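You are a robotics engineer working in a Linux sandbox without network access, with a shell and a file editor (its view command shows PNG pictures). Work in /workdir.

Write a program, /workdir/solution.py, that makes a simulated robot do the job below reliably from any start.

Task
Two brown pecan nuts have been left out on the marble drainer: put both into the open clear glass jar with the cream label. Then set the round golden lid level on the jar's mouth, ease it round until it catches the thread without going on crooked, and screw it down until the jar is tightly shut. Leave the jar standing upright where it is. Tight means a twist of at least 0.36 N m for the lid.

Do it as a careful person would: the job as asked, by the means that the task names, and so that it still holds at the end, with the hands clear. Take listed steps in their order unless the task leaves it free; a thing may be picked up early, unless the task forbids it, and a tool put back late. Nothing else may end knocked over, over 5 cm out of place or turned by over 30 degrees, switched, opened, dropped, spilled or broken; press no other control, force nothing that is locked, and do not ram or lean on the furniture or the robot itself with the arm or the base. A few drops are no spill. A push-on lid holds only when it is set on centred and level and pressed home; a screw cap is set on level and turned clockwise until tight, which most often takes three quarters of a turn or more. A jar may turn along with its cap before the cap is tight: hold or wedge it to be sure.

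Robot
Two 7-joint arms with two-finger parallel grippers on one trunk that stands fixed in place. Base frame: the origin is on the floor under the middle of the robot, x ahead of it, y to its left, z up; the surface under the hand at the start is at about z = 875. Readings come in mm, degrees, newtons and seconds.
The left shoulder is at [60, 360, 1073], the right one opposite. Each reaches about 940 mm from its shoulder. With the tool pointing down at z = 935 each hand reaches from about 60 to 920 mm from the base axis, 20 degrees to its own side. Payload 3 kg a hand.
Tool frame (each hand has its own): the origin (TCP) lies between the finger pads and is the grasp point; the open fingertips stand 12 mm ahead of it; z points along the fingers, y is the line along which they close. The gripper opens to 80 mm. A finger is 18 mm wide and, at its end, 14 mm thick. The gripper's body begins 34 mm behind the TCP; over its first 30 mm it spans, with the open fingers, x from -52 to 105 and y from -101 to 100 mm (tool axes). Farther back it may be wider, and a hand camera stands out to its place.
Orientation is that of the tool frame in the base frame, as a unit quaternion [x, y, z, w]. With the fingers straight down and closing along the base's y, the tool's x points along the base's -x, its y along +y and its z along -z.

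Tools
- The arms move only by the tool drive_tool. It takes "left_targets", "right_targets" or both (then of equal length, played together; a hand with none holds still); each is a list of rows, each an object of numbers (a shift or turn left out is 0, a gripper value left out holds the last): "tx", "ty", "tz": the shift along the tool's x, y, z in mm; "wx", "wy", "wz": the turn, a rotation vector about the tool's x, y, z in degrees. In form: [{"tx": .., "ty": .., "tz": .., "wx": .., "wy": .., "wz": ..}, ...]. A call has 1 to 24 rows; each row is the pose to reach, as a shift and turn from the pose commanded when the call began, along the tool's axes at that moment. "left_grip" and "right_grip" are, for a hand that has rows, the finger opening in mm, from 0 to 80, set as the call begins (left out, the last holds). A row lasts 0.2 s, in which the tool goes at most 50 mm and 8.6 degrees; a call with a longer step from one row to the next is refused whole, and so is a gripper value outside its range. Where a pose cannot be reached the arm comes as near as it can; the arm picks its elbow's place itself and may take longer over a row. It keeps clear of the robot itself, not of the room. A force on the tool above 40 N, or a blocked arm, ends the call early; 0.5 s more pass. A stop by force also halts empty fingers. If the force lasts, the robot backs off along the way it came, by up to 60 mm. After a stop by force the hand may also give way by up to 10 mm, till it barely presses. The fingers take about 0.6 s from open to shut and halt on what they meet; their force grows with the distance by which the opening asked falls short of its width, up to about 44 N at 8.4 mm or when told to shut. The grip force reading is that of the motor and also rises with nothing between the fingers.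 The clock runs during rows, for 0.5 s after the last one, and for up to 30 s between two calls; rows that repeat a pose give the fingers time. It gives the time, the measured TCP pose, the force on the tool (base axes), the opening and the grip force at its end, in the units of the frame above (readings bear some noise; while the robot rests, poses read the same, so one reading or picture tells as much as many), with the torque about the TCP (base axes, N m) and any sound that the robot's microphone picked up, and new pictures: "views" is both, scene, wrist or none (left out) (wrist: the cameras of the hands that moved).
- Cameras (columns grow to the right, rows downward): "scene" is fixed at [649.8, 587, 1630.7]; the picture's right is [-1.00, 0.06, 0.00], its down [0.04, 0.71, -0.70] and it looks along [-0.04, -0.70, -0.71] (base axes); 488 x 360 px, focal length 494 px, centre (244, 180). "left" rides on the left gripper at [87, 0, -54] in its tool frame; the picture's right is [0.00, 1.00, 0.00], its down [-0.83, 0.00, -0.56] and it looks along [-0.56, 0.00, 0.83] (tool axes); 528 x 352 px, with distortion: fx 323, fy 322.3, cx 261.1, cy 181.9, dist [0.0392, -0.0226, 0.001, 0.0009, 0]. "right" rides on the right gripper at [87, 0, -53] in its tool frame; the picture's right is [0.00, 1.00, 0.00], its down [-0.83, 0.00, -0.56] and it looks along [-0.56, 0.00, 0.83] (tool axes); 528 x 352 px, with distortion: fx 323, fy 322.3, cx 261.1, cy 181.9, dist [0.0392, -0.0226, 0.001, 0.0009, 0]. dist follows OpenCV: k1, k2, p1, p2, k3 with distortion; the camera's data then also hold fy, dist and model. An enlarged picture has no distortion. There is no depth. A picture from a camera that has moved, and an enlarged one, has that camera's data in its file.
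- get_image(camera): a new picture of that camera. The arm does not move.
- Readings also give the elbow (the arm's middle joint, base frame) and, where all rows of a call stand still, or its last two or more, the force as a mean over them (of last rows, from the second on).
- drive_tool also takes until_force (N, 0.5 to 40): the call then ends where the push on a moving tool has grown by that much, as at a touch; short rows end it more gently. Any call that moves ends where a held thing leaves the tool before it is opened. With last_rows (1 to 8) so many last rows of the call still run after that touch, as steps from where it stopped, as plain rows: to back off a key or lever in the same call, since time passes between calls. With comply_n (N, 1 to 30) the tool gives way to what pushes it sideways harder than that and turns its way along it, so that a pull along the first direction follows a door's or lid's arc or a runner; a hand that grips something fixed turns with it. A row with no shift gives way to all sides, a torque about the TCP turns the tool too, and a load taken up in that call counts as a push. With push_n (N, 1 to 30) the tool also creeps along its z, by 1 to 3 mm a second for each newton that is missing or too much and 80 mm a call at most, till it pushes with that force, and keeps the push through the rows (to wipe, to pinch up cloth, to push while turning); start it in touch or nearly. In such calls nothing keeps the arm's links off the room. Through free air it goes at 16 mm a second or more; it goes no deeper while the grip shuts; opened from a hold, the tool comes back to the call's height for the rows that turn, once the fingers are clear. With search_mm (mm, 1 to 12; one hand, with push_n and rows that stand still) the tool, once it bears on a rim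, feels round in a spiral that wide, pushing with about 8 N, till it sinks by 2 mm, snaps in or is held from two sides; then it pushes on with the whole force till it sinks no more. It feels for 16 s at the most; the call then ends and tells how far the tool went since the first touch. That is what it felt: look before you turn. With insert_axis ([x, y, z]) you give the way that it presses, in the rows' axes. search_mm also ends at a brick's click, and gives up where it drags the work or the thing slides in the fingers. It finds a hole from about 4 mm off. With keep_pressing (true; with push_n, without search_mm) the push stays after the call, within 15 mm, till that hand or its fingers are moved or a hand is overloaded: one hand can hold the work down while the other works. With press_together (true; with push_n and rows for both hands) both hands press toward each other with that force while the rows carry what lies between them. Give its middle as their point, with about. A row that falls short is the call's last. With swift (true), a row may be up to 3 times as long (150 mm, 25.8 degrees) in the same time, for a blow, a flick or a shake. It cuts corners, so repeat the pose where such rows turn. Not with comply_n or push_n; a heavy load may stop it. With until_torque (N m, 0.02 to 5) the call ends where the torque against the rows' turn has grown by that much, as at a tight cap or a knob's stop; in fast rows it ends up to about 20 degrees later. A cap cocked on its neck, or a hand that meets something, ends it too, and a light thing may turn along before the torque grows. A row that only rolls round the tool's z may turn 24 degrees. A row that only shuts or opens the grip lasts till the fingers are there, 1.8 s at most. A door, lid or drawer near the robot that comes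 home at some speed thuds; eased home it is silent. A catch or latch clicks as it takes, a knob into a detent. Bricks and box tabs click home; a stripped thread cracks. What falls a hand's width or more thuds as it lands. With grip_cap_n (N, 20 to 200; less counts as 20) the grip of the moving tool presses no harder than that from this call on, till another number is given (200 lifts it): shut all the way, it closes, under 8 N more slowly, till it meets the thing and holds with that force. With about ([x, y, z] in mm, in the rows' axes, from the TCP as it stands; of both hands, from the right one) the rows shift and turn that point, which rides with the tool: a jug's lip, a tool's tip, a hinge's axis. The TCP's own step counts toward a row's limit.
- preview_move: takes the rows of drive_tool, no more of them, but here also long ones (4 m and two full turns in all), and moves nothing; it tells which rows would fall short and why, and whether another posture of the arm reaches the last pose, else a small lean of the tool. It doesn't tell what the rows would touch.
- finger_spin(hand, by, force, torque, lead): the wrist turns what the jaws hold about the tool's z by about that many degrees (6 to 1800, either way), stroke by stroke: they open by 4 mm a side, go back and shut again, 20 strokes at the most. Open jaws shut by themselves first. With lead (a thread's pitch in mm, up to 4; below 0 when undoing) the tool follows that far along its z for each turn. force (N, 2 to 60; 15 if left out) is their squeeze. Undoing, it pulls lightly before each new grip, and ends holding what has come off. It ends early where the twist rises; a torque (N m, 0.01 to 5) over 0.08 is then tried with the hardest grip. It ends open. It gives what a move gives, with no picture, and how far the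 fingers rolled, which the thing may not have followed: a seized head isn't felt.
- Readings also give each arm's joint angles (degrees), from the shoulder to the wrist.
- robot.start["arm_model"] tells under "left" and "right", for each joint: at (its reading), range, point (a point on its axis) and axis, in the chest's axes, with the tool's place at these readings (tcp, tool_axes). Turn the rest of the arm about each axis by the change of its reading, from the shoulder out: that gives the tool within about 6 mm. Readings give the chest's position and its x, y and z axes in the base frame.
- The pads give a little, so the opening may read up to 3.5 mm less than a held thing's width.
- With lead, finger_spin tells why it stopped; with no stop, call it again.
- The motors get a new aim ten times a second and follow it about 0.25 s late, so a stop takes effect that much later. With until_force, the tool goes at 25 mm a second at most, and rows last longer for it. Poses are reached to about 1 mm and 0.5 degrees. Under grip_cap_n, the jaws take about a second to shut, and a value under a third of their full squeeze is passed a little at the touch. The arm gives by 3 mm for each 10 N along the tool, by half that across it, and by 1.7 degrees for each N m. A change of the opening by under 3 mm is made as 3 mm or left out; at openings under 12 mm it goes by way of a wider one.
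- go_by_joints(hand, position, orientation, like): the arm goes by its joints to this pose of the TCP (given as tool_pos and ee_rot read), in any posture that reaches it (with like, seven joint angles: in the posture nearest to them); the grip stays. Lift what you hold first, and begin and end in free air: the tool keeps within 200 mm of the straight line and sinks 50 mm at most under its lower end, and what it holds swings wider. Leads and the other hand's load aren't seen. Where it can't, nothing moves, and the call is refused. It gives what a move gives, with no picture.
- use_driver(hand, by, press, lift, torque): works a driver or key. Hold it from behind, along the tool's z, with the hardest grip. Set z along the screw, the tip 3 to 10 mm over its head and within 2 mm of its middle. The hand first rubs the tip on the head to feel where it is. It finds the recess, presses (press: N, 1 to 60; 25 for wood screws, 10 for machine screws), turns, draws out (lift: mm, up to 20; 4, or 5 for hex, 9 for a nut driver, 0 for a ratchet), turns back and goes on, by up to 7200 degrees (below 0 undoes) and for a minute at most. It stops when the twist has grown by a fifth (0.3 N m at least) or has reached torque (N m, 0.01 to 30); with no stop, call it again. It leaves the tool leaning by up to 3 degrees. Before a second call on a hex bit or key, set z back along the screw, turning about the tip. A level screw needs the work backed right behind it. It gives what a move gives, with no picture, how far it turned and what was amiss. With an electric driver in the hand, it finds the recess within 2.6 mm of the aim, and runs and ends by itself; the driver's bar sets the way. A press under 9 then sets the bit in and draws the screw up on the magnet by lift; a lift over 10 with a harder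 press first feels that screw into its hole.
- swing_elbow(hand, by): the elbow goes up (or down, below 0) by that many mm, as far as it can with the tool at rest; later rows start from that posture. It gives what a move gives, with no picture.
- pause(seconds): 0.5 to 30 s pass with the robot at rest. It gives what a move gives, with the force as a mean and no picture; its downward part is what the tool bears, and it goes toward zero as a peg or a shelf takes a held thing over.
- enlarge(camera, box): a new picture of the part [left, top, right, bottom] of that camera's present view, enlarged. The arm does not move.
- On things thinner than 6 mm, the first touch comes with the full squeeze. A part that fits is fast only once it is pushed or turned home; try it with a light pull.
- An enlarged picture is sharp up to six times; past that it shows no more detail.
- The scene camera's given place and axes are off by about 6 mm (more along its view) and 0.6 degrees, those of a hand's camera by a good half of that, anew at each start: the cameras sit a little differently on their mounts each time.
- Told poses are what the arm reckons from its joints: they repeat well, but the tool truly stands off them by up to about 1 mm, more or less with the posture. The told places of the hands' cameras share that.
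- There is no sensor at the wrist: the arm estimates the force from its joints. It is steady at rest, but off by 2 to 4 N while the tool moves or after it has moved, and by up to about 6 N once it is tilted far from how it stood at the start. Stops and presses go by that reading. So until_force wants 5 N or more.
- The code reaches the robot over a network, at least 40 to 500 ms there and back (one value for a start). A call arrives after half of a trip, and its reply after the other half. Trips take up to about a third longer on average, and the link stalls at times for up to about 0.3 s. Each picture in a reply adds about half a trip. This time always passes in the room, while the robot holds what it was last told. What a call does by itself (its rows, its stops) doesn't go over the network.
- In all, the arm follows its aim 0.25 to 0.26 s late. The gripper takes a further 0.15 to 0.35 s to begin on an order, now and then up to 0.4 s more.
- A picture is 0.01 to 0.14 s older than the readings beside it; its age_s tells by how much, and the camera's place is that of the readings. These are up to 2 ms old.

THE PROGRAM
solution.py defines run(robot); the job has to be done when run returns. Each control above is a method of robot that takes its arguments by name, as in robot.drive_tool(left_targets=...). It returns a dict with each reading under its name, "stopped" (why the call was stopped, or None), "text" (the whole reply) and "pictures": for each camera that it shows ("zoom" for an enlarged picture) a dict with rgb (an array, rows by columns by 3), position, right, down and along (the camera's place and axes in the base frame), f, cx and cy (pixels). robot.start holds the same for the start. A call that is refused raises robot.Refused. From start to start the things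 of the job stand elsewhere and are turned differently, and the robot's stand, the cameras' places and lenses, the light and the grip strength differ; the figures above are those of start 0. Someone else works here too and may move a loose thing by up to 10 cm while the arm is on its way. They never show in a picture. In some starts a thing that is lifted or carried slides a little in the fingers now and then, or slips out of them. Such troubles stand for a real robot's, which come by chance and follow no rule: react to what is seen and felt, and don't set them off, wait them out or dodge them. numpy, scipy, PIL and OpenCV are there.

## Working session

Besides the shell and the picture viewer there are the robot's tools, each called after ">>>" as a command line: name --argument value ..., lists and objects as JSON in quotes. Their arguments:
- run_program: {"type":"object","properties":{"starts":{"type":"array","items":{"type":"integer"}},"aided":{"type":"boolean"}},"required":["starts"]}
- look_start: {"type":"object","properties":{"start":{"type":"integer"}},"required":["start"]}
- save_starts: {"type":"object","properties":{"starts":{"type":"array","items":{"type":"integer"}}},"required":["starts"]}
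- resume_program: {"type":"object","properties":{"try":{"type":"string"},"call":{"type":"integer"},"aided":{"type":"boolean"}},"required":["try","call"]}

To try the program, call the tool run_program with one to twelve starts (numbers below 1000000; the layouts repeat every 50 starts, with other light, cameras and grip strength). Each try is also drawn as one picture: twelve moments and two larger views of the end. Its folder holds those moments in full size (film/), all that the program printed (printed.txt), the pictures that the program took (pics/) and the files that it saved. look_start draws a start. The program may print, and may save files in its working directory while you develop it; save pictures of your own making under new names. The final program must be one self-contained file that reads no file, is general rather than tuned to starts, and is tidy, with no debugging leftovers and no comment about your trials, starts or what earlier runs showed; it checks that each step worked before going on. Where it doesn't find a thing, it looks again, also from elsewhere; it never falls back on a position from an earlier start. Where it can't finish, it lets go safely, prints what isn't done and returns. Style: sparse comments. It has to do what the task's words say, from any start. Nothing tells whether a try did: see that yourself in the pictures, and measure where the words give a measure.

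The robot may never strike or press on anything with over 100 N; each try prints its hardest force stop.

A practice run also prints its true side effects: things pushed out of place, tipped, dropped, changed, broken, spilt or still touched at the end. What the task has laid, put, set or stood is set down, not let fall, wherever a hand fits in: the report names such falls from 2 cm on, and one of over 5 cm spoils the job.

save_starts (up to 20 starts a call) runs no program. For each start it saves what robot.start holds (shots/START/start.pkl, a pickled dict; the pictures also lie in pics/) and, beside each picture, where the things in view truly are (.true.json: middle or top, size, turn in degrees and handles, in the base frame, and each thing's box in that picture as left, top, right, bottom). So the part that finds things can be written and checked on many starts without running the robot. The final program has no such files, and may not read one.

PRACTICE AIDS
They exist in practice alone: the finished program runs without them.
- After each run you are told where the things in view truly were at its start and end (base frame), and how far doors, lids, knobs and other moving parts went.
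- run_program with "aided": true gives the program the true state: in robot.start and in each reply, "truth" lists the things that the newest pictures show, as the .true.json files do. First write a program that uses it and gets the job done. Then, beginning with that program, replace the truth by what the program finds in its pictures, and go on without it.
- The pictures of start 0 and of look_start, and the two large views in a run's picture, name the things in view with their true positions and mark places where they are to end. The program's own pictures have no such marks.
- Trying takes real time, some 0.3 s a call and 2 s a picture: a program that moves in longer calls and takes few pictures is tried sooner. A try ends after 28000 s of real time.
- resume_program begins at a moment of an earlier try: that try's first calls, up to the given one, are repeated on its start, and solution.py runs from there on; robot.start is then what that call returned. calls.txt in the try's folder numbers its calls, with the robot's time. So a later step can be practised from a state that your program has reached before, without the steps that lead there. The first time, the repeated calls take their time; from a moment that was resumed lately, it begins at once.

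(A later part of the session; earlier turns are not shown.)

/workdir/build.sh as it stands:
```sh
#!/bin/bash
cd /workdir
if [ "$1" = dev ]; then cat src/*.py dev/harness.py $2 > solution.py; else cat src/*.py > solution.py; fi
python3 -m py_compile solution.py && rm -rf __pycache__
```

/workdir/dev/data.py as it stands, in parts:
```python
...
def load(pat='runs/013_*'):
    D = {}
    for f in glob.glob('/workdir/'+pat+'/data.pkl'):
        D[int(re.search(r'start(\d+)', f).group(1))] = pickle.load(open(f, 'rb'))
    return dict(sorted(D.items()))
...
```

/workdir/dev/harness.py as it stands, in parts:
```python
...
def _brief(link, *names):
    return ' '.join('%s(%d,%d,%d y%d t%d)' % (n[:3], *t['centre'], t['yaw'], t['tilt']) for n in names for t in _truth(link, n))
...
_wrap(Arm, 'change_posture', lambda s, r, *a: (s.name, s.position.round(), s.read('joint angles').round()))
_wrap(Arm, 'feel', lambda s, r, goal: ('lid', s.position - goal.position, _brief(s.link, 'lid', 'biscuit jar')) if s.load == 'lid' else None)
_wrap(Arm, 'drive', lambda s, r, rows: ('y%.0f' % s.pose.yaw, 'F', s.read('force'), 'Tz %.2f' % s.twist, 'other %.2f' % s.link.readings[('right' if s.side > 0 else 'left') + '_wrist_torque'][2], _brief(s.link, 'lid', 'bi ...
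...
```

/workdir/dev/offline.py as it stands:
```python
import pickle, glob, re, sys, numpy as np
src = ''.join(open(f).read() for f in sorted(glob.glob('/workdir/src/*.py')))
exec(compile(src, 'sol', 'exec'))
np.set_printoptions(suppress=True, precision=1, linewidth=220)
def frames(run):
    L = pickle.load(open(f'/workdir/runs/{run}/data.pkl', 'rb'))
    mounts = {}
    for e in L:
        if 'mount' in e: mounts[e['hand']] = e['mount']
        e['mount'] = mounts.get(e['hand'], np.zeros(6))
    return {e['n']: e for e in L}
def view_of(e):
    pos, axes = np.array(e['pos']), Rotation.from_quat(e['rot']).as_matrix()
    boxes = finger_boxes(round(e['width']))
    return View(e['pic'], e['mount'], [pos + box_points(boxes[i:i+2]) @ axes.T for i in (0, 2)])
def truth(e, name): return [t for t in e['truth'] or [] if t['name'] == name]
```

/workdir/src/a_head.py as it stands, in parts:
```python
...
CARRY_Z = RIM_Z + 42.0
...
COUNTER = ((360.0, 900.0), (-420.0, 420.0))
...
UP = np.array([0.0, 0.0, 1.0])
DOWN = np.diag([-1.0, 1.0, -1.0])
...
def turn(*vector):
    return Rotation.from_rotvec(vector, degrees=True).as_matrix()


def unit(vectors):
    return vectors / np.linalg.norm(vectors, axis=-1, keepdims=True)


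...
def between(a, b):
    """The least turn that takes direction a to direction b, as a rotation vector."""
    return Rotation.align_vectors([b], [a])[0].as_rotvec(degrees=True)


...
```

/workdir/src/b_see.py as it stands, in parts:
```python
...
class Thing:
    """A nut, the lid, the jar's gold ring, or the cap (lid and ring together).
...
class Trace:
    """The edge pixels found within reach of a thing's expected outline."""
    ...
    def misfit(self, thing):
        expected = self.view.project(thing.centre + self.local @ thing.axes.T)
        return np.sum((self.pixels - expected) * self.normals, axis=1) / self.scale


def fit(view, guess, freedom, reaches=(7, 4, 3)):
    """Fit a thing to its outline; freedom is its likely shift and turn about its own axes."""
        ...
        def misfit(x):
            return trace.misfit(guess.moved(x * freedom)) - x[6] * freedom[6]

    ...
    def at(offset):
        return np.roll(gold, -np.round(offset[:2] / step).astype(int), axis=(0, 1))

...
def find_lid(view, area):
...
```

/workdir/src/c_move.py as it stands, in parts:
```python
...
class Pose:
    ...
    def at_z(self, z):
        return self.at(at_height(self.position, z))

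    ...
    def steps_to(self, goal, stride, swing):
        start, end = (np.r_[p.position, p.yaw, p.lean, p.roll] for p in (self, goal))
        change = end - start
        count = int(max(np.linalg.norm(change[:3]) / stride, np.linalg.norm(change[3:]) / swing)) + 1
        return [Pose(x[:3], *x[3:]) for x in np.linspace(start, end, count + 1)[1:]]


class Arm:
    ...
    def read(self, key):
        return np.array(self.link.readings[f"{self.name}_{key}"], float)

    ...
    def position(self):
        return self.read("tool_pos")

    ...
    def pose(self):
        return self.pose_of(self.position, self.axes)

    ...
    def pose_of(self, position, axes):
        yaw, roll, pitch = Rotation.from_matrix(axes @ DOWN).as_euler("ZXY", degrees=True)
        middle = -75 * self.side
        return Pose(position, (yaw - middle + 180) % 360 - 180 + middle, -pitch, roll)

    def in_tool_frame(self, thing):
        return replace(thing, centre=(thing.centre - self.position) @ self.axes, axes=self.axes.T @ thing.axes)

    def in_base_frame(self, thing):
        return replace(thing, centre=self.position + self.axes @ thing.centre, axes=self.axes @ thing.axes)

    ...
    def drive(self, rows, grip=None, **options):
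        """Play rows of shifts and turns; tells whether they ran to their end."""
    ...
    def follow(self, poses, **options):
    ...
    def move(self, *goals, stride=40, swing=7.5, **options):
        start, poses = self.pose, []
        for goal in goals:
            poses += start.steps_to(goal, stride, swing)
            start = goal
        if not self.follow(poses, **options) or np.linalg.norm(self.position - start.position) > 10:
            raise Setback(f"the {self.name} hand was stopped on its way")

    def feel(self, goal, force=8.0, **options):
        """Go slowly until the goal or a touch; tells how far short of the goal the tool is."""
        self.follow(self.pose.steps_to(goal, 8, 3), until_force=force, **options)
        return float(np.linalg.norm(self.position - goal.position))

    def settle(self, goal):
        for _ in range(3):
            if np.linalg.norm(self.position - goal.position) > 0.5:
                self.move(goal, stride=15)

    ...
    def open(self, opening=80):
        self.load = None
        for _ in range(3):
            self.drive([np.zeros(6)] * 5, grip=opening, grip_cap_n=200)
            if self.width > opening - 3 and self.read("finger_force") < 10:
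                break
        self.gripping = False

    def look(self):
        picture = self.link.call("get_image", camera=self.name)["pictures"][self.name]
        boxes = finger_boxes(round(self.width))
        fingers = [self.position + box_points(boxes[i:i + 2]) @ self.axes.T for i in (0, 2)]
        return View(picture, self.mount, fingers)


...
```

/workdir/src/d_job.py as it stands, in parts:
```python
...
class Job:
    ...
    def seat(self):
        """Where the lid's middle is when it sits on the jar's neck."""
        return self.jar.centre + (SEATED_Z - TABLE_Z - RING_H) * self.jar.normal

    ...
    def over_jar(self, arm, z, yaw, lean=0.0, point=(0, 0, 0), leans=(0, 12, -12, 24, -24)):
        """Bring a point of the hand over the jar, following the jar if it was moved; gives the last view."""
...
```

```bash
cd /workdir && cut -c1-210 runs/023_start19/log.txt
```

```text
#3 t=4.3 look l [ 450.   -0. 1230.] y-0 l-0 w80 q3 19: ring[ 0.5 -0.2](1.00) lid[3.4 1.2 0.2](0.94) nut[-0.5  2.7](0.86)y-2 nut[ 1.7 -1.1](1.00)y-4
#6 t=11.1 look l [ 480.  -42. 1041.] y-170 l-0 w80 q3 20: ring[ 3.9 -1.3](1.00) nut[ 3.3 -3.5](0.88)y-2
#8 t=14.9 look l [ 483.  -44. 1040.] y-85 l-0 w80 q3 16: ring[2.4 2. ](0.97) lid[5.9 2.  1.2](0.46)
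#10 t=18.6 look l [ 481.  -39. 1040.] y-0 l0 w80 q3 11: ring[-1.2  1. ](1.00) lid[4.9 2.6 0.8](0.93) nut[0.2 5.7](0.88)y-1 nut[ 2.3 -1.6](0.99)y-5
   change_posture left [ 330.  439. 1199.] [-18. -51.   1. 143.   1.  88. -18.]
#15 t=31.0 look r [ 481.  -43. 1039.] y170 l0 w80 q3 11: ring[-0.2  0.5](0.97) nut[0.1 1.5](0.71)y-4 nut[ 0.1 -1.1](0.71)y0
#17 t=34.9 look r [ 479.  -42. 1040.] y85 l-0 w80 q3 8: ring[-0.4  0.9](0.97) lid[1.3 0.5 0.2](0.65) nut[-0.1  2.1](0.88)y-4
#19 t=38.6 look r [ 479.  -42. 1040.] y-0 l-0 w80 q3 5: ring[-0.8  0.6](1.00) lid[ 1.5  0.4 -0.4](0.93) nut[-0.3  2.6](0.79)y-2 nut[-0.6 -0.3](0.97)y-5
   get_ready [array([-1.7, -1. ,  6.3]), array([ 0. , -0.8,  1.7])] ring[-0.4  0.5](0.98) [0.5 2.  0. ]
   plan_grasp right [ 512.4 -136.3  891.6] 121 12 46 room 16.7
#21 t=43.7 look r [ 527. -160. 1025.] y121 l12 w46 q3 24: ring[-0.8 -1.1](0.50) lid[ 0.7 -0.3 -0.3](0.51) nut[-0.2  0.1](0.79)y1
   plan_grasp right [ 512.8 -135.9  891.6] 127 12 46 room 14.1
#24 t=50.1 look r [ 518. -143.  935.] y127 l12 w46 q3 22: nut[-0.5  1. ](0.78)y3
   shut right [ 512.8 -135.1  892. ] 21.4 16.4
#32 t=63.8 look r [ 478.  -44. 1025.] y128 l-0 w21 q3 15: ring[-0.6  0.4](0.83) nut[-0.  0.](0.79)y-5
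   #37 fit in put_nut_in ring[-0.6  0.4](0.58) moved [ 0.  -0.   0.1] tilt [0.5 2. ]
   #38 t=71.6 drive_tool ['heard: thud']
#41 t=74.4 look r [ 439.   11. 1065.] y127 l-18 w80 q3 7: ring[-0.7  0.5](0.94) nut[-0.3  0.2](0.82)y-3
   count_nuts 1 0.83
   plan_grasp right [497.7 103.2 892. ] 149 -16 46 room 16.1
#43 t=77.4 look r [ 465.  123. 1025.] y149 l-16 w46 q3 8: nut[-0.8  1.1](0.79)y-4
   plan_grasp right [497.2 104.1 892. ] 148 -16 46 room 17.9
#46 t=84.2 look r [487. 110. 935.] y148 l-16 w46 q3 8: nut[-1.3  0.7](0.72)y-4
   shut right [495.8 104.  891.7] 25.4 15.8
#54 t=97.8 look r [ 479.  -43. 1025.] y148 l-0 w25 q3 9: ring[-0.2  0.7](0.85)
   #57 fit in put_nut_in ring[-0.6  0.8](0.56) moved [-0.4  0.1 -0.1] tilt [0.5 2. ]
#61 t=106.2 look r [ 424.   -7. 1064.] y148 l-18 w80 q3 0: ring[-0.1  0.6](1.00)
   count_nuts 2 1.94
   plan_grasp right [650.7 -20.3 890. ] 150 0 80 room 39.3
#63 t=108.7 look r [ 651.  -20. 1024.] y150 l0 w80 q3 11: lid[0.4 1.6 0.3](0.81)
   plan_grasp right [650.4 -18.4 890. ] 150 0 80 room 39.6
#66 t=114.6 look r [650. -18. 935.] y150 l0 w80 q3 11: lid[0.2 1.1 0.4](0.88)
   shut right [650.1 -18.7 890.2] 67.1 27.1
#72 t=125.5 look r [ 454.  -28. 1026.] y150 l0 w67 q3 6: ring[-0.4  0.9](0.75)
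   #72 fit in set_lid_on lid[ 0.4 -0.1  0.5](0.32) moved [-0.9 -0.   0.5] tilt [-0.5 -1.8]
   #77 t=132.5 drive_tool ['stopped in row 3 (right hand): the force on the tool changed by as much as was asked; the commanded pose now l']
   feel lid [ 0.7 -0.3 12.8] lid(479,-42,987 y-89 t7) bis(478,-42,930 y59 t2)
   #80 fit in check_lid cap[-0.2  0.7  0.5](0.78) moved [0.3 0.3 0.8] tilt [0.7 1.9]
   change_posture left [ 389.   39. 1170.] [  62.  -27.    3.  155. -108.   72.  -48.]
   #85 fit in check_lid cap[ 1.1 -0.1 -1. ](0.82) moved [ 1.3 -0.8 -0.6] tilt [0.5 2.1]
   #90 fit in check_lid cap[ 1.4 -0.1 -0.9](0.94) moved [ 0.3 -0.1 -0.5] tilt [0.1 1.8]
   #93 fit in check_lid cap[ 1.   0.1 -0.8](0.94) moved [-0.5  0.2 -0.4] tilt [0.3 2. ]
   shut left [472.8 -41.1 955. ] 79.6 27.3
   #99 fit in check_lid cap[-0.5  0.7 -0.9](0.92) moved [-0.5  1.6 -0.6] tilt [0.5 1.7]
   shut right [480.5 -40.6 987.7] 67.1 26.5
   drive y144 F [-2.  -2.3  7.3] Tz 0.10 other -0.04 lid(481,-40,982 y-158 t2) bis(479,-41,930 y61 t2)
   stroke twist 0.00 turned 71 [480.9 -40.2 986.9] lid(481,-40,982 y-158 t2) bis(479,-41,930 y61 t2)
   shut right [480.9 -40.5 987.9] 67.5 27.1
   drive y144 F [-1.2 -2.5  5.3] Tz 0.28 other -0.36 lid(481,-40,981 y130 t2) bis(479,-41,930 y61 t2)
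   stroke twist 0.00 turned 143 [481.  -40.5 987.1] lid(481,-40,981 y130 t2) bis(479,-41,930 y61 t2)
   shut right [480.3 -40.5 986.9] 67.5 27.4
   drive y144 F [ 0.7 -4.1  6. ] Tz 0.07 other -0.36 lid(481,-40,980 y59 t2) bis(479,-41,930 y61 t2)
   stroke twist 0.00 turned 215 [480.5 -39.6 985.9] lid(481,-40,980 y59 t2) bis(479,-41,930 y61 t2)
   shut right [481.4 -40.6 986.4] 66.7 26.5
   #123 t=229.6 drive_tool ['stopped in row 9 (right hand): the torque grew by the amount asked; the commanded pose is now the measured one']
   drive y184 F [ 0.3 -1.6 -1.8] Tz -0.18 other -0.05 lid(481,-41,980 y27 t2) bis(479,-41,930 y61 t2)
   drive y182 F [ 1.  -1.3 -1.4] Tz 0.39 other -0.50 lid(481,-41,980 y25 t2) bis(479,-41,930 y61 t2)
   drive y179 F [ 0.9 -1.5 -1.5] Tz 0.44 other -0.55 lid(481,-41,980 y22 t2) bis(479,-41,930 y61 t2)
   drive y176 F [ 0.2 -0.8 -0.6] Tz 0.44 other -0.57 lid(481,-41,980 y19 t2) bis(479,-41,930 y60 t2)
   drive y173 F [ 2.5 -0.5 -0.9] Tz 0.48 other -0.63 lid(481,-41,980 y17 t2) bis(479,-41,930 y60 t2)
   drive y170 F [ 1.9 -3.5 -0.7] Tz 0.53 other -0.65 lid(481,-41,980 y15 t2) bis(479,-41,930 y60 t2)
   drive y167 F [ 3.9 -1.8 -1.4] Tz 0.60 other -0.85 lid(480,-41,980 y12 t2) bis(479,-41,930 y60 t2)
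   drive y164 F [ 3.5 -1.7  0.3] Tz 0.86 other -0.96 lid(480,-41,980 y10 t2) bis(479,-41,930 y60 t2)
   drive y161 F [ 1.3 -2.  -0.5] Tz 0.88 other -0.91 lid(481,-41,980 y7 t2) bis(479,-41,930 y60 t2)
   stroke twist 0.82 turned 270 [481.5 -40.9 985.7] lid(481,-41,980 y7 t2) bis(479,-41,930 y60 t2)
   #140 fit in check_lid cap[-0.6  0.4  0.9](0.68) moved [ 0.  -1.3 -1.7] tilt [0.5 2. ]
Both nuts are in the jar and its lid is tight.
```

```bash
cd /workdir && cat > dev/e15.py <<'E'

_main = run
def body(robot):
    job = Job(robot)
    L, R = job.arms
    arm = R
    arm.mount = np.array(MOUNT); arm.calibrated = True; arm.load = 'lid'; arm.gripping = True
    job.corner = np.array([747., -193, 0]); job.nuts_in = 2
    job.jar = Thing('ring', np.array([479., -41.5, 968]), turn(0.5, 2, 0))
    held = Thing('lid', np.array([0, 0, 7.5]), DOWN.copy())
    def attempt(dx, dy, search):
        nonlocal held
        view = job.over_jar(arm, CARRY_Z, 150, arm.pose.lean, (30, 0, 0))
        lid = fit(view, arm.in_base_frame(held), [3, 1, 3, 1, 4, 0])
        T = _brief(job.link, 'lid')
        held = arm.in_tool_frame(lid)
        axes = turn(*between(lid.normal, job.jar.normal)) @ arm.axes
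        shift = axes @ [dx, dy, 0]
        seated = arm.pose_of(job.seat() + shift - axes @ held.centre, axes)
        above = seated.at(seated.position + 13 * job.jar.normal)
        arm.move(above.at_z(CARRY_Z), above, stride=20)
        arm.settle(above)
        if search:
            arm.drive([np.zeros(6)] * 3, push_n=8, search_mm=3)
            text = job.link.readings['stopped']
        else:
            arm.feel(seated.at(seated.position - 9 * job.jar.normal), 6); text = ''
        arm.look()
        print('T', dx, dy, 'held', held.centre, 'tilt', between(UP, lid.normal)[:2], T, '-> off', (arm.position - seated.position + shift) @ axes, _brief(job.link, 'lid', 'biscuit jar'), str(text)[:60])
    for dx, dy in ((0, 0), (0, 1), (0, -1), (0, 2), (0, -2), (1, 0), (-1, 0), (2, 0), (-2, 0)): attempt(dx, dy, False)
    for dx, dy in ((0, 2.5), (0, -2.5), (2.5, 0), (-2.5, 0)): attempt(dx, dy, True)
def run(robot): _main(robot, body)
E
python3 - <<'E'
import pickle
L=pickle.load(open('/workdir/runs/023_start19/data.pkl','rb'))
open('/workdir/dev/e15.py','a').write('MOUNT = %s\n' % [e for e in L if e['n']==72][0]['mount'].tolist())
E
./build.sh dev dev/e15.py
```

```text
(no output)
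```

>>> resume_program --try "023_start19" --call 72 --aided true

```text
start 19: the program crashed; ended at 132 s after 5 calls; force stops 0; side effects: biscuit jar/cap is still touched; picture: runs/024_start19/film.png
truly, at the start (base frame, mm): pecan nut middle [513.0, -136.0, 887.0], turned 126.0 degrees; biscuit jar middle [478.0, -42.0, 930.0], turned 59.0 degrees; pecan nut middle [498.0, 103.0, 887.0], turned -16.0 degrees; sink tap middle [744.0, -512.0, 1176.0], turned to 0.0 degrees (shut 0.0, open 120.0); spare wall tap middle [789.0, 56.0, 1162.0], turned to 0.0 degrees (shut 0.0, open 120.0); dish sponge middle [798.0, 185.0, 913.0]; lid middle [650.0, -20.0, 882.0], turned -90.0 degrees; dish soap bottle middle [854.0, 71.0, 967.0], turned -80.0 degrees; sponge caddy middle [805.0, 175.0, 896.0], turned -86.0 degrees
truly, at the end (base frame, mm): pecan nut middle [492.0, -45.0, 890.0], turned -12.0 degrees; biscuit jar middle [478.0, -42.0, 930.0], turned 59.0 degrees; pecan nut middle [462.0, -28.0, 899.0], turned 105.0 degrees; lid middle [479.0, -41.0, 987.0], turned -90.0 degrees; front right burner knob middle [320.0, 497.0, 878.0], turned to 0.0 degrees (shut 0.0, open 160.0); blue sink cloth middle [805.0, -66.0, 877.0], its own corners [[766.0, 69.0, 876.0], [746.0, -190.0, 876.0], [750.0, -191.0, 878.0], [776.0, 65.0, 881.0]], 51% lying open; front right pan grate middle [465.0, 539.0, 886.0], turned -90.0 degrees; back right burner knob middle [320.0, 582.0, 878.0], turned to 0.0 degrees (shut 0.0, open 160.0); front right burner cap middle [465.0, 539.0, 887.0], turned -90.0 degrees; spare wall tap middle [789.0, 56.0, 1162.0], turned to 0.0 degrees (shut 0.0, open 120.0); dish soap bottle middle [854.0, 71.0, 967.0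], turned -80.0 degrees; dish sponge middle [798.0, 185.0, 913.0]; sponge caddy middle [805.0, 175.0, 896.0], turned -86.0 degrees
truly, parts that move: sink tap turns from 0 (shut) to 120 (open) degrees: 0 at the start, 0 to 0 on the way, 0 at the end; spare wall tap turns from 0 (shut) to 120 (open) degrees: 0 at the start, 0 to 0 on the way, 0 at the end; front right burner knob turns from 0 (shut) to 160 (open) degrees: 0 at the start, 0 to 0 on the way, 0 at the end; back right burner knob turns from 0 (shut) to 160 (open) degrees: 0 at the start, 0 to 0 on the way, 0 at the end; oven knob turns from 0 (shut) to 170 (open) degrees: 0 at the start, 0 to 0 on the way, 0 at the end; back left burner knob turns from 0 (shut) to 160 (open) degrees: 0 at the start, 0 to 0 on the way, 0 at the end; oven lamp switch turns from 0 (shut) to 30 (open) degrees: -0 at the start, -0 to -0 on the way, -0 at the end
seat tries 0 cpu 0.4 wall 23
Traceback (most recent call last):
  File "solution.py", line 1135, in run
    def run(robot): _main(robot, body)
                    ~~~~~^^^^^^^^^^^^^
  File "solution.py", line 1096, in run
    with contextlib.redirect_stdout(out): (body or _run)(robot)
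                                          ~~~~~~~~~~~~~~^^^^^^^
  File "solution.py", line 1133, in body
    for dx, dy in ((0, 0), (0, 1), (0, -1), (0, 2), (0, -2), (1, 0), (-1, 0), (2, 0), (-2, 0)): attempt(dx, dy, False)
                                                                                                ~~~~~~~^^^^^^^^^^^^^^^
  File "solution.py", line 1130, in attempt
    arm.feel(seated.at(seated.position - 9 * job.jar.normal), 6); text = ''
    ~~~~~~~~^^^^^^^^^^^^^^^^^^^^^^^^^^^^^^^^^^^^^^^^^^^^^^^^^^^^
  File "solution.py", line 1072, in g
    text = show(self, r, *a)
TypeError: <lambda>() takes 3 positional arguments but 4 were given
```

```bash
cd /workdir && sed -i "s/lambda s, r, goal: ('lid'/lambda s, r, goal, *a: ('lid'/" dev/harness.py && ./build.sh dev dev/e15.py
```

```text
(no output)
```

>>> resume_program --try "023_start19" --call 72 --aided true

```text
start 19: the program crashed; ended at 302 s after 109 calls; force stops 0; side effects: biscuit jar was pushed out of place; biscuit jar/cap is still touched; picture: runs/025_start19/film.png
truly, at the start (base frame, mm): pecan nut middle [513.0, -136.0, 887.0], turned 126.0 degrees; biscuit jar middle [478.0, -42.0, 930.0], turned 59.0 degrees; pecan nut middle [498.0, 103.0, 887.0], turned -16.0 degrees; sink tap middle [744.0, -512.0, 1176.0], turned to 0.0 degrees (shut 0.0, open 120.0); spare wall tap middle [789.0, 56.0, 1162.0], turned to 0.0 degrees (shut 0.0, open 120.0); dish sponge middle [798.0, 185.0, 913.0]; lid middle [650.0, -20.0, 882.0], turned -90.0 degrees; dish soap bottle middle [854.0, 71.0, 967.0], turned -80.0 degrees; sponge caddy middle [805.0, 175.0, 896.0], turned -86.0 degrees
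truly, at the end (base frame, mm): biscuit jar middle [569.0, 55.0, 1119.0], turned 50.0 degrees; pecan nut middle [567.0, 54.0, 1079.0], turned 26.0 degrees; lid middle [560.0, 60.0, 1171.0], turned -82.0 degrees; spare wall tap middle [789.0, 56.0, 1162.0], turned to 0.0 degrees (shut 0.0, open 120.0); front right burner knob middle [320.0, 497.0, 878.0], turned to 0.0 degrees (shut 0.0, open 160.0); front right pan grate middle [465.0, 539.0, 886.0], turned -90.0 degrees; back right burner knob middle [320.0, 582.0, 878.0], turned to 0.0 degrees (shut 0.0, open 160.0); front right burner cap middle [465.0, 539.0, 887.0], turned -90.0 degrees; dish soap bottle middle [854.0, 71.0, 967.0], turned -80.0 degrees; dish sponge middle [798.0, 185.0, 913.0]; oven knob middle [320.0, 665.0, 878.0], turned to 0.0 degrees (shut 0.0, open 170.0); sponge caddy middle [805.0, 175.0, 896.0], turned -86.0 degrees; blue sink cloth middle [805.0, -66.0, 877.0], its own corners [[766.0, 69.0, 876.0], [746.0, -190.0, 876.0], [750.0, -191.0, 878.0], [776.0, 65.0, 881.0]], 51% lying open; back left burner knob middle [320.0, 747.0, 878.0], turned to 0.0 degrees (shut 0.0, open 160.0)
truly, parts that move: sink tap turns from 0 (shut) to 120 (open) degrees: 0 at the start, 0 to 0 on the way, 0 at the end; spare wall tap turns from 0 (shut) to 120 (open) degrees: 0 at the start, 0 to 0 on the way, 0 at the end; front right burner knob turns from 0 (shut) to 160 (open) degrees: 0 at the start, 0 to 0 on the way, 0 at the end; back right burner knob turns from 0 (shut) to 160 (open) degrees: 0 at the start, 0 to 0 on the way, 0 at the end; oven knob turns from 0 (shut) to 170 (open) degrees: 0 at the start, 0 to 0 on the way, 0 at the end; back left burner knob turns from 0 (shut) to 160 (open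) degrees: 0 at the start, 0 to 0 on the way, 0 at the end
1 y-86 t1) bis(478,-42,930 y59 t2) 
T 0 -2 held [2.  0.3 6.1] tilt [0.7 0.4] lid(454,-27,1020 y-86 t1) -> off [ -0.3  -1.3 -11.3] lid(480,-41,992 y-86 t2) bis(478,-43,930 y59 t2) 
T 1 0 held [ 2.1 -0.2  6.6] tilt [1.8 2. ] lid(453,-27,1021 y-86 t2) -> off [ 1.2 -0.6 -2.3] lid(480,-43,983 y-86 t2) bis(478,-43,930 y59 t2) 
T -1 0 held [0.5 0.1 6.1] tilt [2.1 1.3] lid(452,-27,1020 y-82 t2) -> off [ -1.5   0.1 -10.6] lid(478,-41,991 y-82 t1) bis(478,-42,930 y58 t2) 
T 2 0 held [1.1 0.  5.9] tilt [2.  0.8] lid(452,-26,1020 y-82 t1) -> off [ 2.3 -0.4 -3.2] lid(481,-43,983 y-82 t2) bis(479,-43,930 y58 t2) 
T -2 0 held [0.8 0.  7.8] tilt [2.3 1.6] lid(487,-28,1019 y-81 t2) -> off [ -2.8   0.4 -12.5] lid(513,-41,992 y-81 t9) bis(515,-44,929 y55 t0) 
T 0 2.5 held [1.2 0.  6.2] tilt [-1.7 -5. ] lid(488,-28,1018 y-81 t8) -> off [-1.6  1.7 -9.6] lid(513,-44,987 y-84 t10) bis(514,-48,929 y53 t0) None
T 0 -2.5 held [ 2.1 -0.6  4.8] tilt [-0.5 -3.7] lid(488,-28,1021 y-81 t8) -> off [-5.7  1.9 -4.4] lid(506,-46,983 y-80 t3) bis(507,-49,931 y47 t3) None
T 2.5 0 held [1.  0.1 6.7] tilt [1.9 0.2] lid(486,-31,1023 y-81 t2) -> off [-0.2 -0.2 -1.7] lid(505,-49,982 y-81 t0) bis(505,-49,929 y50 t0) None
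seat tries 9 cpu 7.9 wall 776
Traceback (most recent call last):
  File "solution.py", line 1135, in run
    def run(robot): _main(robot, body)
                    ~~~~~^^^^^^^^^^^^^
  File "solution.py", line 1096, in run
    with contextlib.redirect_stdout(out): (body or _run)(robot)
                                          ~~~~~~~~~~~~~~^^^^^^^
  File "solution.py", line 1134, in body
    for dx, dy in ((0, 2.5), (0, -2.5), (2.5, 0), (-2.5, 0)): attempt(dx, dy, True)
                                                              ~~~~~~~^^^^^^^^^^^^^^
  File "solution.py", line 1116, in attempt
    view = job.over_jar(arm, CARRY_Z, 150, arm.pose.lean, (30, 0, 0))
  File "solution.py", line 664, in over_jar
    self.find_jar()
    ~~~~~~~~~~~~~^^
  File "solution.py", line 659, in find_jar
    self.search("the jar", lambda: self.jar and self.corner is not None)
    ~~~~~~~~~~~^^^^^^^^^^^^^^^^^^^^^^^^^^^^^^^^^^^^^^^^^^^^^^^^^^^^^^^^^
  File "solution.py", line 656, in search
    raise Setback(f"{what} could not be found")
<run_path>.Setback: the jar could not be found
```

```bash
cd /workdir && grep "^T" runs/025_start19/log.txt | cut -c1-200; sed -n '/^T 2 0/,/^T -2 0/p' runs/025_start19/log.txt | cut -c1-200;  sed -n '/^T 0 -2.5/,$p' runs/025_start19/log.txt | cut -c1-260 | head -12; grep -n "get_i" runs/025_start19/track.txt | cut -c1-170 | sed -n 14,32p
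```

```text
T 0 0 held [0.9 0.4 6.8] tilt [-0.6 -1.7] lid(454,-26,1018 y-90 t0) -> off [ -0.1  -0.2 -10.3] lid(480,-41,992 y-90 t2) bis(478,-43,930 y59 t2) 
T 0 1 held [1.1 0.2 6.2] tilt [0.3 0.6] lid(453,-27,1020 y-90 t2) -> off [ -0.8   0.7 -11.4] lid(479,-43,991 y-86 t1) bis(478,-42,930 y59 t2) 
T 0 -1 held [1.9 0.4 6.4] tilt [ 0.5 -0.1] lid(453,-27,1019 y-86 t1) -> off [ -0.4  -0.7 -11.3] lid(480,-41,991 y-86 t2) bis(478,-43,930 y59 t2) 
T 0 2 held [2.1 0.2 6.6] tilt [1.3 1.6] lid(453,-27,1020 y-86 t2) -> off [ -1.5   2.  -10.3] lid(478,-43,991 y-86 t1) bis(478,-42,930 y59 t2) 
T 0 -2 held [2.  0.3 6.1] tilt [0.7 0.4] lid(454,-27,1020 y-86 t1) -> off [ -0.3  -1.3 -11.3] lid(480,-41,992 y-86 t2) bis(478,-43,930 y59 t2) 
T 1 0 held [ 2.1 -0.2  6.6] tilt [1.8 2. ] lid(453,-27,1021 y-86 t2) -> off [ 1.2 -0.6 -2.3] lid(480,-43,983 y-86 t2) bis(478,-43,930 y59 t2) 
T -1 0 held [0.5 0.1 6.1] tilt [2.1 1.3] lid(452,-27,1020 y-82 t2) -> off [ -1.5   0.1 -10.6] lid(478,-41,991 y-82 t1) bis(478,-42,930 y58 t2) 
T 2 0 held [1.1 0.  5.9] tilt [2.  0.8] lid(452,-26,1020 y-82 t1) -> off [ 2.3 -0.4 -3.2] lid(481,-43,983 y-82 t2) bis(479,-43,930 y58 t2) 
T -2 0 held [0.8 0.  7.8] tilt [2.3 1.6] lid(487,-28,1019 y-81 t2) -> off [ -2.8   0.4 -12.5] lid(513,-41,992 y-81 t9) bis(515,-44,929 y55 t0) 
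T 0 2.5 held [1.2 0.  6.2] tilt [-1.7 -5. ] lid(488,-28,1018 y-81 t8) -> off [-1.6  1.7 -9.6] lid(513,-44,987 y-84 t10) bis(514,-48,929 y53 t0) None
T 0 -2.5 held [ 2.1 -0.6  4.8] tilt [-0.5 -3.7] lid(488,-28,1021 y-81 t8) -> off [-5.7  1.9 -4.4] lid(506,-46,983 y-80 t3) bis(507,-49,931 y47 t3) None
T 2.5 0 held [1.  0.1 6.7] tilt [1.9 0.2] lid(486,-31,1023 y-81 t2) -> off [-0.2 -0.2 -1.7] lid(505,-49,982 y-81 t0) bis(505,-49,929 y50 t0) None
T 2 0 held [1.1 0.  5.9] tilt [2.  0.8] lid(452,-26,1020 y-82 t1) -> off [ 2.3 -0.4 -3.2] lid(481,-43,983 y-82 t2) bis(479,-43,930 y58 t2) 
#60 t=186.9 look r [ 453.  -28. 1029.] y150 l7 w66 q3 1:
#63 t=193.3 look r [ 450.   -0. 1229.] y0 l0 w66 q3 10: ring[-2.6 -0.3](0.96)
#66 t=199.8 look r [ 489.  -29. 1029.] y150 l7 w66 q3 3: ring[-1.9  0.2](0.89)
   #69 t=204.4 drive_tool ['stopped in row 2 (right hand): the force on the tool changed by as much as was asked; the commanded pose now l']
   feel lid [ 0.6  0.2 21.5] lid(512,-42,992 y-81 t9) bis(515,-44,929 y55 t0)
T -2 0 held [0.8 0.  7.8] tilt [2.3 1.6] lid(487,-28,1019 y-81 t2) -> off [ -2.8   0.4 -12.5] lid(513,-41,992 y-81 t9) bis(515,-44,929 y55 t0) 
T 0 -2.5 held [ 2.1 -0.6  4.8] tilt [-0.5 -3.7] lid(488,-28,1021 y-81 t8) -> off [-5.7  1.9 -4.4] lid(506,-46,983 y-80 t3) bis(507,-49,931 y47 t3) None
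#89 t=255.1 look r [ 488.  -32. 1032.] y150 l13 w66 q3 6: ring[0.5 0. ](0.90)
   #94 t=278.2 drive_tool ['the right tool went since the first touch: [-0.1, 0.1, -1.6]']
T 2.5 0 held [1.  0.1 6.7] tilt [1.9 0.2] lid(486,-31,1023 y-81 t2) -> off [-0.2 -0.2 -1.7] lid(505,-49,982 y-81 t0) bis(505,-49,929 y50 t0) None
#98 t=280.9 look r [ 481.  -36. 1032.] y150 l11 w66 q3 8:
#101 t=287.4 look r [ 450.    0. 1230.] y-0 l-0 w66 q3 19:
#103 t=289.9 look r [ 460. -201. 1201.] y35 l-0 w66 q3 2:
#105 t=292.8 look r [ 550. -229. 1159.] y85 l0 w66 q3 6:
#107 t=296.5 look r [ 519.  -20. 1131.] y0 l-0 w66 q3 9:
#109 t=302.0 look r [ 560.   59. 1180.] y150 l0 w66 q3 20:
51:#51 t=None get_i r [480. -41. 999.] w66.3 bis(478,-42,930 y58 t2) lid(478,-41,991 y-82 t1) pec(491,-47,890 y-8 t90) pec(462,-28,895 y80 t88)
54:#54 t=None get_i r [ 453.  -26. 1029.] w66.3 bis(478,-43,930 y58 t2) lid(452,-26,1020 y-82 t1) pec(491,-47,890 y-8 t90) pec(462,-28,895 y80 t88)
57:#57 t=None get_i r [482. -43. 991.] w66.3 bis(479,-43,930 y58 t2) lid(481,-43,983 y-82 t2) pec(492,-49,890 y-2 t89) pec(466,-30,891 y67 t89)
60:#60 t=None get_i r [ 453.  -28. 1029.] w66.3 bis(515,-44,929 y55 t0) lid(452,-27,1020 y-82 t1) pec(505,-28,890 y58 t90)
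63:#63 t=None get_i r [ 450.   -0. 1229.] w66.3 bis(515,-44,929 y55 t0) lid(450,0,1220 y128 t6) pec(528,-50,890 y-5 t90) pec(505,-28,890 y58 t90)
66:#66 t=None get_i r [ 489.  -29. 1029.] w66.3 bis(515,-44,929 y55 t0) lid(487,-28,1019 y-81 t2) pec(528,-50,890 y-5 t90) pec(505,-28,890 y58 t90)
70:#70 t=None get_i r [ 513.  -42. 1001.] w66.3 bis(515,-44,929 y55 t0) lid(513,-41,992 y-81 t9) pec(528,-50,890 y-5 t90) pec(505,-28,890 y58 t90)
73:#73 t=None get_i r [ 489.  -29. 1028.] w66.3 bis(515,-44,929 y55 t0) lid(488,-28,1018 y-81 t8) pec(528,-50,890 y-5 t90) pec(505,-28,890 y58 t90)
79:#79 t=None get_i r [515. -44. 997.] w66.3 bis(514,-48,929 y53 t0) lid(513,-44,987 y-84 t10) pec(527,-55,890 y-7 t90) pec(505,-32,890 y55 t90)
82:#82 t=None get_i r [ 489.  -29. 1031.] w66.3 bis(514,-48,929 y53 t0) lid(488,-28,1021 y-81 t8) pec(527,-55,890 y-7 t90) pec(505,-32,890 y55 t90)
86:#86 t=None get_i r [509. -46. 992.] w66.3 bis(507,-49,931 y47 t3) lid(506,-46,983 y-80 t3) pec(499,-35,890 y30 t93)
89:#89 t=None get_i r [ 488.  -32. 1032.] w66.3 bis(506,-50,929 y47 t0) lid(486,-31,1023 y-81 t2) pec(512,-70,890 y23 t90) pec(499,-48,890 y23 t90)
95:#95 t=None get_i r [506. -50. 990.] w66.3 bis(505,-49,929 y50 t0) lid(505,-49,982 y-81 t0) pec(496,-47,890 y26 t90)
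98:#98 t=None get_i r [ 481.  -36. 1032.] w66.3 bis(480,-34,970 y50 t1) lid(479,-35,1023 y-81 t1) pec(471,-31,931 y26 t89)
101:#101 t=None get_i r [ 450.    0. 1230.] w66.3 bis(441,0,1169 y-100 t11) lid(451,0,1221 y128 t11) pec(442,2,1129 y-123 t99)
103:#103 t=None get_i r [ 460. -201. 1201.] w66.3 bis(453,-207,1140 y-65 t11) lid(460,-201,1192 y163 t11) pec(453,-205,1100 y-89 t99)
105:#105 t=None get_i r [ 550. -229. 1159.] w66.3 bis(550,-239,1098 y-15 t11) lid(550,-229,1150 y-147 t11) pec(549,-238,1058 y-38 t99)
107:#107 t=None get_i r [ 519.  -20. 1131.] w66.3 bis(509,-21,1070 y-99 t11) lid(519,-20,1122 y128 t11) pec(510,-19,1030 y-123 t99)
109:#109 t=None get_i r [ 560.   59. 1180.] w66.3 bis(569,55,1119 y50 t11) lid(560,60,1171 y-82 t11) pec(567,54,1079 y26 t98)
```

```bash
cd /workdir && grep -h "wall" runs/017*/printed.txt; python3 - <<'E'
s=open('/workdir/dev/e15.py').read()
a=s.index("        shift = axes @ [dx, dy, 0]"); b=s.index("def run(robot)")
s=s[:a]+'''        shift = axes @ [dx, dy, 0]
        n = job.jar.normal
        u = unit(np.cross(axes[:, 1], -n))
        def pose(out, up, tip):
            tipped = turn(*(tip * np.cross(n, u))) @ axes
            return arm.pose_of(job.seat() + shift + out * u + up * n - tipped @ held.centre, tipped)
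        arm.move(pose(6, 40, 8), pose(6, 20, 8), stride=20)
        arm.settle(pose(6, 20, 8))
        log = []
        for w in ((6, 9.5, 8), (-2, 9.5, 8), (-2, 5, 0), (-1, -9, 0)):
            ok = arm.follow(arm.pose.steps_to(pose(*w), 4, 2.5), until_force=8)
            log.append('%s %s F%s' % (ok, (arm.position - pose(*w).position) @ axes, arm.read('force') @ axes))
        arm.look()
        print('T', dx, dy, 'lean %.0f' % arm.pose.lean, 'high %.1f' % (arm.position[2] - pose(0, 0, 0).position[2]), _brief(job.link, 'lid', 'biscuit jar'))
        print('   ', *log)
        p = arm.pose
        q = replace(p, yaw=p.yaw + 6)
        arm.move(q, stride=3); arm.move(q.at(q.position + 14 * n), stride=3)
    for dx, dy in ((0, 0), (-1, 0), (3, 0), (1, 2), (1, -2), (-1, 2)): attempt(dx, dy, False)
'''+s[b:]
open('/workdir/dev/e16.py','w').write(s)
E
./build.sh dev dev/e16.py
```

```text
cpu 12.0 wall 1419
cpu 11.0 wall 962
cpu 12.7 wall 1039
cpu 4.7 wall 879
cpu 4.8 wall 799
cpu 6.4 wall 631
cpu 3.7 wall 224
cpu 22.1 wall 1807
```

>>> resume_program --try "023_start19" --call 72 --aided true

```text
start 19: the program ran to its end; ended at 215 s after 72 calls; force stops 0; side effects: biscuit jar/cap is still touched; picture: runs/026_start19/film.png
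truly, at the start (base frame, mm): pecan nut middle [513.0, -136.0, 887.0], turned 126.0 degrees; biscuit jar middle [478.0, -42.0, 930.0], turned 59.0 degrees; pecan nut middle [498.0, 103.0, 887.0], turned -16.0 degrees; sink tap middle [744.0, -512.0, 1176.0], turned to 0.0 degrees (shut 0.0, open 120.0); spare wall tap middle [789.0, 56.0, 1162.0], turned to 0.0 degrees (shut 0.0, open 120.0); dish sponge middle [798.0, 185.0, 913.0]; lid middle [650.0, -20.0, 882.0], turned -90.0 degrees; dish soap bottle middle [854.0, 71.0, 967.0], turned -80.0 degrees; sponge caddy middle [805.0, 175.0, 896.0], turned -86.0 degrees
truly, at the end (base frame, mm): pecan nut middle [494.0, -37.0, 890.0], turned 21.0 degrees; biscuit jar middle [480.0, -37.0, 930.0], turned 81.0 degrees; pecan nut middle [466.0, -24.0, 891.0], turned 69.0 degrees; lid middle [478.0, -34.0, 1005.0], turned -81.0 degrees; front right burner knob middle [320.0, 497.0, 878.0], turned to 0.0 degrees (shut 0.0, open 160.0); front right pan grate middle [465.0, 539.0, 886.0], turned -90.0 degrees; back right burner knob middle [320.0, 582.0, 878.0], turned to 0.0 degrees (shut 0.0, open 160.0); blue sink cloth middle [805.0, -66.0, 877.0], its own corners [[766.0, 69.0, 876.0], [746.0, -190.0, 876.0], [750.0, -191.0, 878.0], [776.0, 65.0, 881.0]], 51% lying open; front right burner cap middle [465.0, 539.0, 887.0], turned -90.0 degrees; spare wall tap middle [789.0, 56.0, 1162.0], turned to 0.0 degrees (shut 0.0, open 120.0); oven knob middle [320.0, 665.0, 878.0], turned to 0.0 degrees (shut 0.0, open 170.0); dish soap bottle middle [854.0, 71.0, 967.0], turned -80.0 degrees; dish sponge middle [798.0, 185.0, 913.0]; sponge caddy middle [805.0, 175.0, 896.0], turned -86.0 degrees; back left burner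 knob middle [320.0, 747.0, 878.0], turned to 0.0 degrees (shut 0.0, open 160.0)
truly, parts that move: sink tap turns from 0 (shut) to 120 (open) degrees: 0 at the start, 0 to 0 on the way, 0 at the end; spare wall tap turns from 0 (shut) to 120 (open) degrees: 0 at the start, 0 to 0 on the way, 0 at the end; front right burner knob turns from 0 (shut) to 160 (open) degrees: 0 at the start, 0 to 0 on the way, 0 at the end; back right burner knob turns from 0 (shut) to 160 (open) degrees: 0 at the start, 0 to 0 on the way, 0 at the end; oven knob turns from 0 (shut) to 170 (open) degrees: 0 at the start, 0 to 0 on the way, 0 at the end; back left burner knob turns from 0 (shut) to 160 (open) degrees: 0 at the start, 0 to 0 on the way, 0 at the end
T 0 0 lean 4 high 1.1 lid(479,-41,983 y-90 t3) bis(477,-40,930 y59 t2)
T -1 0 lean 5 high 2.9 lid(478,-38,984 y-89 t1) bis(477,-38,931 y67 t1)
T 3 0 lean 6 high 2.8 lid(481,-37,983 y-89 t2) bis(479,-37,930 y73 t2)
T 1 2 lean 8 high 9.6 lid(478,-38,991 y-88 t1) bis(478,-37,930 y80 t2)
T 1 -2 lean 8 high 2.6 lid(479,-35,983 y-88 t2) bis(478,-35,930 y78 t2)
T -1 2 lean 10 high 10.9 lid(478,-34,991 y-87 t0) bis(480,-37,930 y81 t1)
seat tries 0 cpu 2.9 wall 347
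```

```bash
cd /workdir; cut -c1-250 runs/026_start19/log.txt | grep -v "stopped in row"
```

```text
#2 t=126.9 look r [ 454.  -26. 1025.] y150 l0 w67 q3 6: ring[-0.4  0.9](0.76)
T 0 0 lean 4 high 1.1 lid(479,-41,983 y-90 t3) bis(477,-40,930 y59 t2)
    True [ 0.2 -0.1 -0.4] F[0.1 1.2 0.6] True [-0.4 -0.1 -0.5] F[ 2.9 -0.3 -0.5] True [ 0.5 -0.4  0.7] F[ 2.4 -0.2 -0.2] False [  0.1  -0.3 -10.1] F[ 4.  -0.8  0.8]
#14 t=141.9 look r [ 454.  -27. 1026.] y150 l3 w67 q3 6: ring[-0.6  0.6](0.78)
T -1 0 lean 5 high 2.9 lid(478,-38,984 y-89 t1) bis(477,-38,931 y67 t1)
    True [-0.1  0.2  0.3] F[ 1.   0.1 -0.2] True [-0.1 -0.4 -0.3] F[ 2.1 -2.1 -0.5] True [-0.1 -0.2 -0.3] F[ 1.8 -0.3  1.6] False [ -0.8  -0.1 -11.8] F[2.8 0.6 1.8]
#25 t=155.3 look r [ 454.  -25. 1027.] y150 l5 w67 q3 5: ring[-0.9  0.7](0.83)
T 3 0 lean 6 high 2.8 lid(481,-37,983 y-89 t2) bis(479,-37,930 y73 t2)
    True [0.2 0.4 0. ] F[ 1.  -1.  -0.4] True [ 0.  -0.4  0.1] F[ 1.3 -0.2  1.8] True [-0.4 -0.2  0.1] F[ 0.6  1.3 -1.1] False [ -1.3  -0.6 -11.7] F[ 1.2  1.3 -0.4]
#39 t=172.5 look r [ 454.  -23. 1028.] y150 l6 w67 q3 4: ring[-0.3  0.4](0.88)
T 1 2 lean 8 high 9.6 lid(478,-38,991 y-88 t1) bis(478,-37,930 y80 t2)
    True [ 0.2 -0.  -1.2] F[ 2.2 -2.7 -3.4] True [ 1.  -1.2 -3. ] F[ 4.2 -3.6 -7.2] False [ 0.7  0.4 -5.1] F[ 2.1 -0.2  0.3] False [ -1.5  -0.1 -18.5] F[ 0.4 -0.9 -2.6]
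#50 t=186.1 look r [ 453.  -22. 1030.] y150 l8 w67 q3 3: ring[-0.1  0.1](0.85)
T 1 -2 lean 8 high 2.6 lid(479,-35,983 y-88 t2) bis(478,-35,930 y78 t2)
    True [ 0.   0.2 -1. ] F[ 1.   1.  -2.5] True [ 0.1 -0.1  1.4] F[ 2.9  0.4 -1.1] True [-0.1 -0.8 -0.2] F[ 1.6  0.5 -0.9] False [ -1.2  -0.3 -11.5] F[ 1.6 -0.5 -0.4]
#64 t=203.2 look r [ 454.  -23. 1028.] y150 l8 w67 q3 2: ring[-1.2  1.3](0.88)
T -1 2 lean 10 high 10.9 lid(478,-34,991 y-87 t0) bis(480,-37,930 y81 t1)
    True [-0.5 -0.3 -4.2] F[-0.8  0.4 -5.6] True [ 2.2 -0.9 -2.2] F[ 3.7 -3.  -9.2] False [ 0.5 -1.5 -6.1] F[ 1.6  0.2 -2.3] False [ -1.6  -1.  -19.9] F[ 2.1 -1.2  0.3]
```

```bash
cd /workdir && python3 - <<'E'
exec(open('/workdir/dev/offline.py').read())
for run in ('017_start2','017_start3','017_start4','017_start19','023_start19'):
    F=frames(run); ks=sorted(F)
    for i,k in enumerate(ks):
        if F[k].get('load')=='lid' and F[ks[i-1]].get('load')!='lid':
            e0,e1=F[ks[i-1]],F[k]
            lid0=find_lid(view_of(e0),COUNTER); A0=Rotation.from_quat(e0['rot']).as_matrix()
            print(run,'near err (tool)', (lid0.centre-truth(e0,'lid')[0]['centre'])@A0)
            A=Rotation.from_quat(e1['rot']).as_matrix(); p=np.array(e1['pos']); v=view_of(e1)
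            g=Thing('lid',p+A@np.array([0,0,7.5]),A@DOWN)
            print('   true',(np.array(truth(e1,'lid')[0]['centre'])-p)@A)
            for fr in ([3,1,3,1,4,0],[2,.7,1.5,.5,1.5,0],[2,.7,.3,.3,.3,0]):
                l=fit(v,g,fr); tr=Trace(v,l,3); m=tr.misfit(l)
                print('   held',(l.centre-p)@A, between(UP,l.normal)@A, '%.2f sd %.2f'%(l.seen,m.std()), 'P', (l.centre+l.axes@[-32,0,-7.5]-p)@A)
            print('   ', (np.roll(m,len(m)//2)*10).round().astype(int))
E
```

```text
017_start2 near err (tool) [-0.6  0.  -0.1]
   true [1.  0.2 7. ]
   held [-0.2  0.4  7. ] [-0.1  0.8  0. ] 0.32 sd 0.26 P [31.9  0.4 14.1]
   held [-0.3  0.3  7. ] [-0.1  0.5  0. ] 0.32 sd 0.26 P [31.7  0.3 14.3]
   held [-0.7  0.3  7.4] [-0.1  0.2  0. ] 0.32 sd 0.29 P [31.3  0.3 14.9]
    [  1  -1   1   0   0   2   1  -1   2  -3   5   1   4   0   3   1   2   2   0  -1 -10  -3   2  -1]
017_start3 near err (tool) [-0.4  0.4 -0.6]
   true [0.9 0.1 7.2]
   held [0.1 0.7 7. ] [ 0.1 -0.5 -0. ] 0.33 sd 0.37 P [32.   0.7 14.8]
   held [-0.   0.7  7.3] [-0.1 -0.1 -0. ] 0.33 sd 0.40 P [32.   0.7 14.9]
   held [-0.1  0.7  7.5] [-0.1 -0.  -0. ] 0.33 sd 0.41 P [31.9  0.7 15. ]
    [ -1   2   0  -1   0  -7  -1 -16   1  -1   3   0   3  -1   1  -1   2  -6   1   1   6   0   0   1   1]
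017_start4 near err (tool) [-0.  -1.  -0.2]
   true [ 0.4 -0.3  7.2]
   held [-0.  -1.1  7.6] [0.3 0.  0. ] 0.32 sd 0.15 P [31.9 -1.1 15.2]
   held [-0.  -1.1  7.6] [0.3 0.1 0. ] 0.32 sd 0.17 P [32.  -1.1 15.1]
   held [ 0.1 -1.1  7.5] [0.3 0.2 0. ] 0.32 sd 0.17 P [32.1 -1.1 15. ]
    [ 0 -2  0  1 -1  1  3 -1  1  0  2 -1 -3  1 -3  1  0 -4  2  1  2  1  0]
017_start19 near err (tool) [-0.8 -0.9 -0.3]
   true [ 1.5 -0.4  9. ]
   held [1.9 0.4 7.9] [0.1 1.1 0. ] 0.31 sd 0.44 P [34.1  0.4 15. ]
   held [1.9 0.4 7.7] [-0.   0.5  0. ] 0.31 sd 0.44 P [33.9  0.4 15.1]
   held [1.9 0.4 7.5] [-0.   0.3  0. ] 0.31 sd 0.44 P [33.9  0.4 15. ]
    [ -1   0   0   1   1   0   0   3  -1   3   1   0   1   2   2   3 -18   4   8   0   1  -1   0]
023_start19 near err (tool) [-0.4 -1.  -0.3]
   true [0.7 0.1 7.9]
   held [ 1.1 -0.   7.3] [ 0.3  1.7 -0. ] 0.32 sd 0.59 P [33.3 -0.  13.8]
   held [ 0.9 -0.   7. ] [ 0.1  0.6 -0. ] 0.32 sd 0.59 P [33.  -0.  14.1]
   held [0.4 0.  7.4] [ 0.1 -0.1 -0. ] 0.32 sd 0.60 P [32.4  0.  14.9]
    [ -2   0  -3   0   1   0   2   3   2   2   6   3   3  -1   4   4   6 -19   5   7  -6  17  -1  -2  -3]
```

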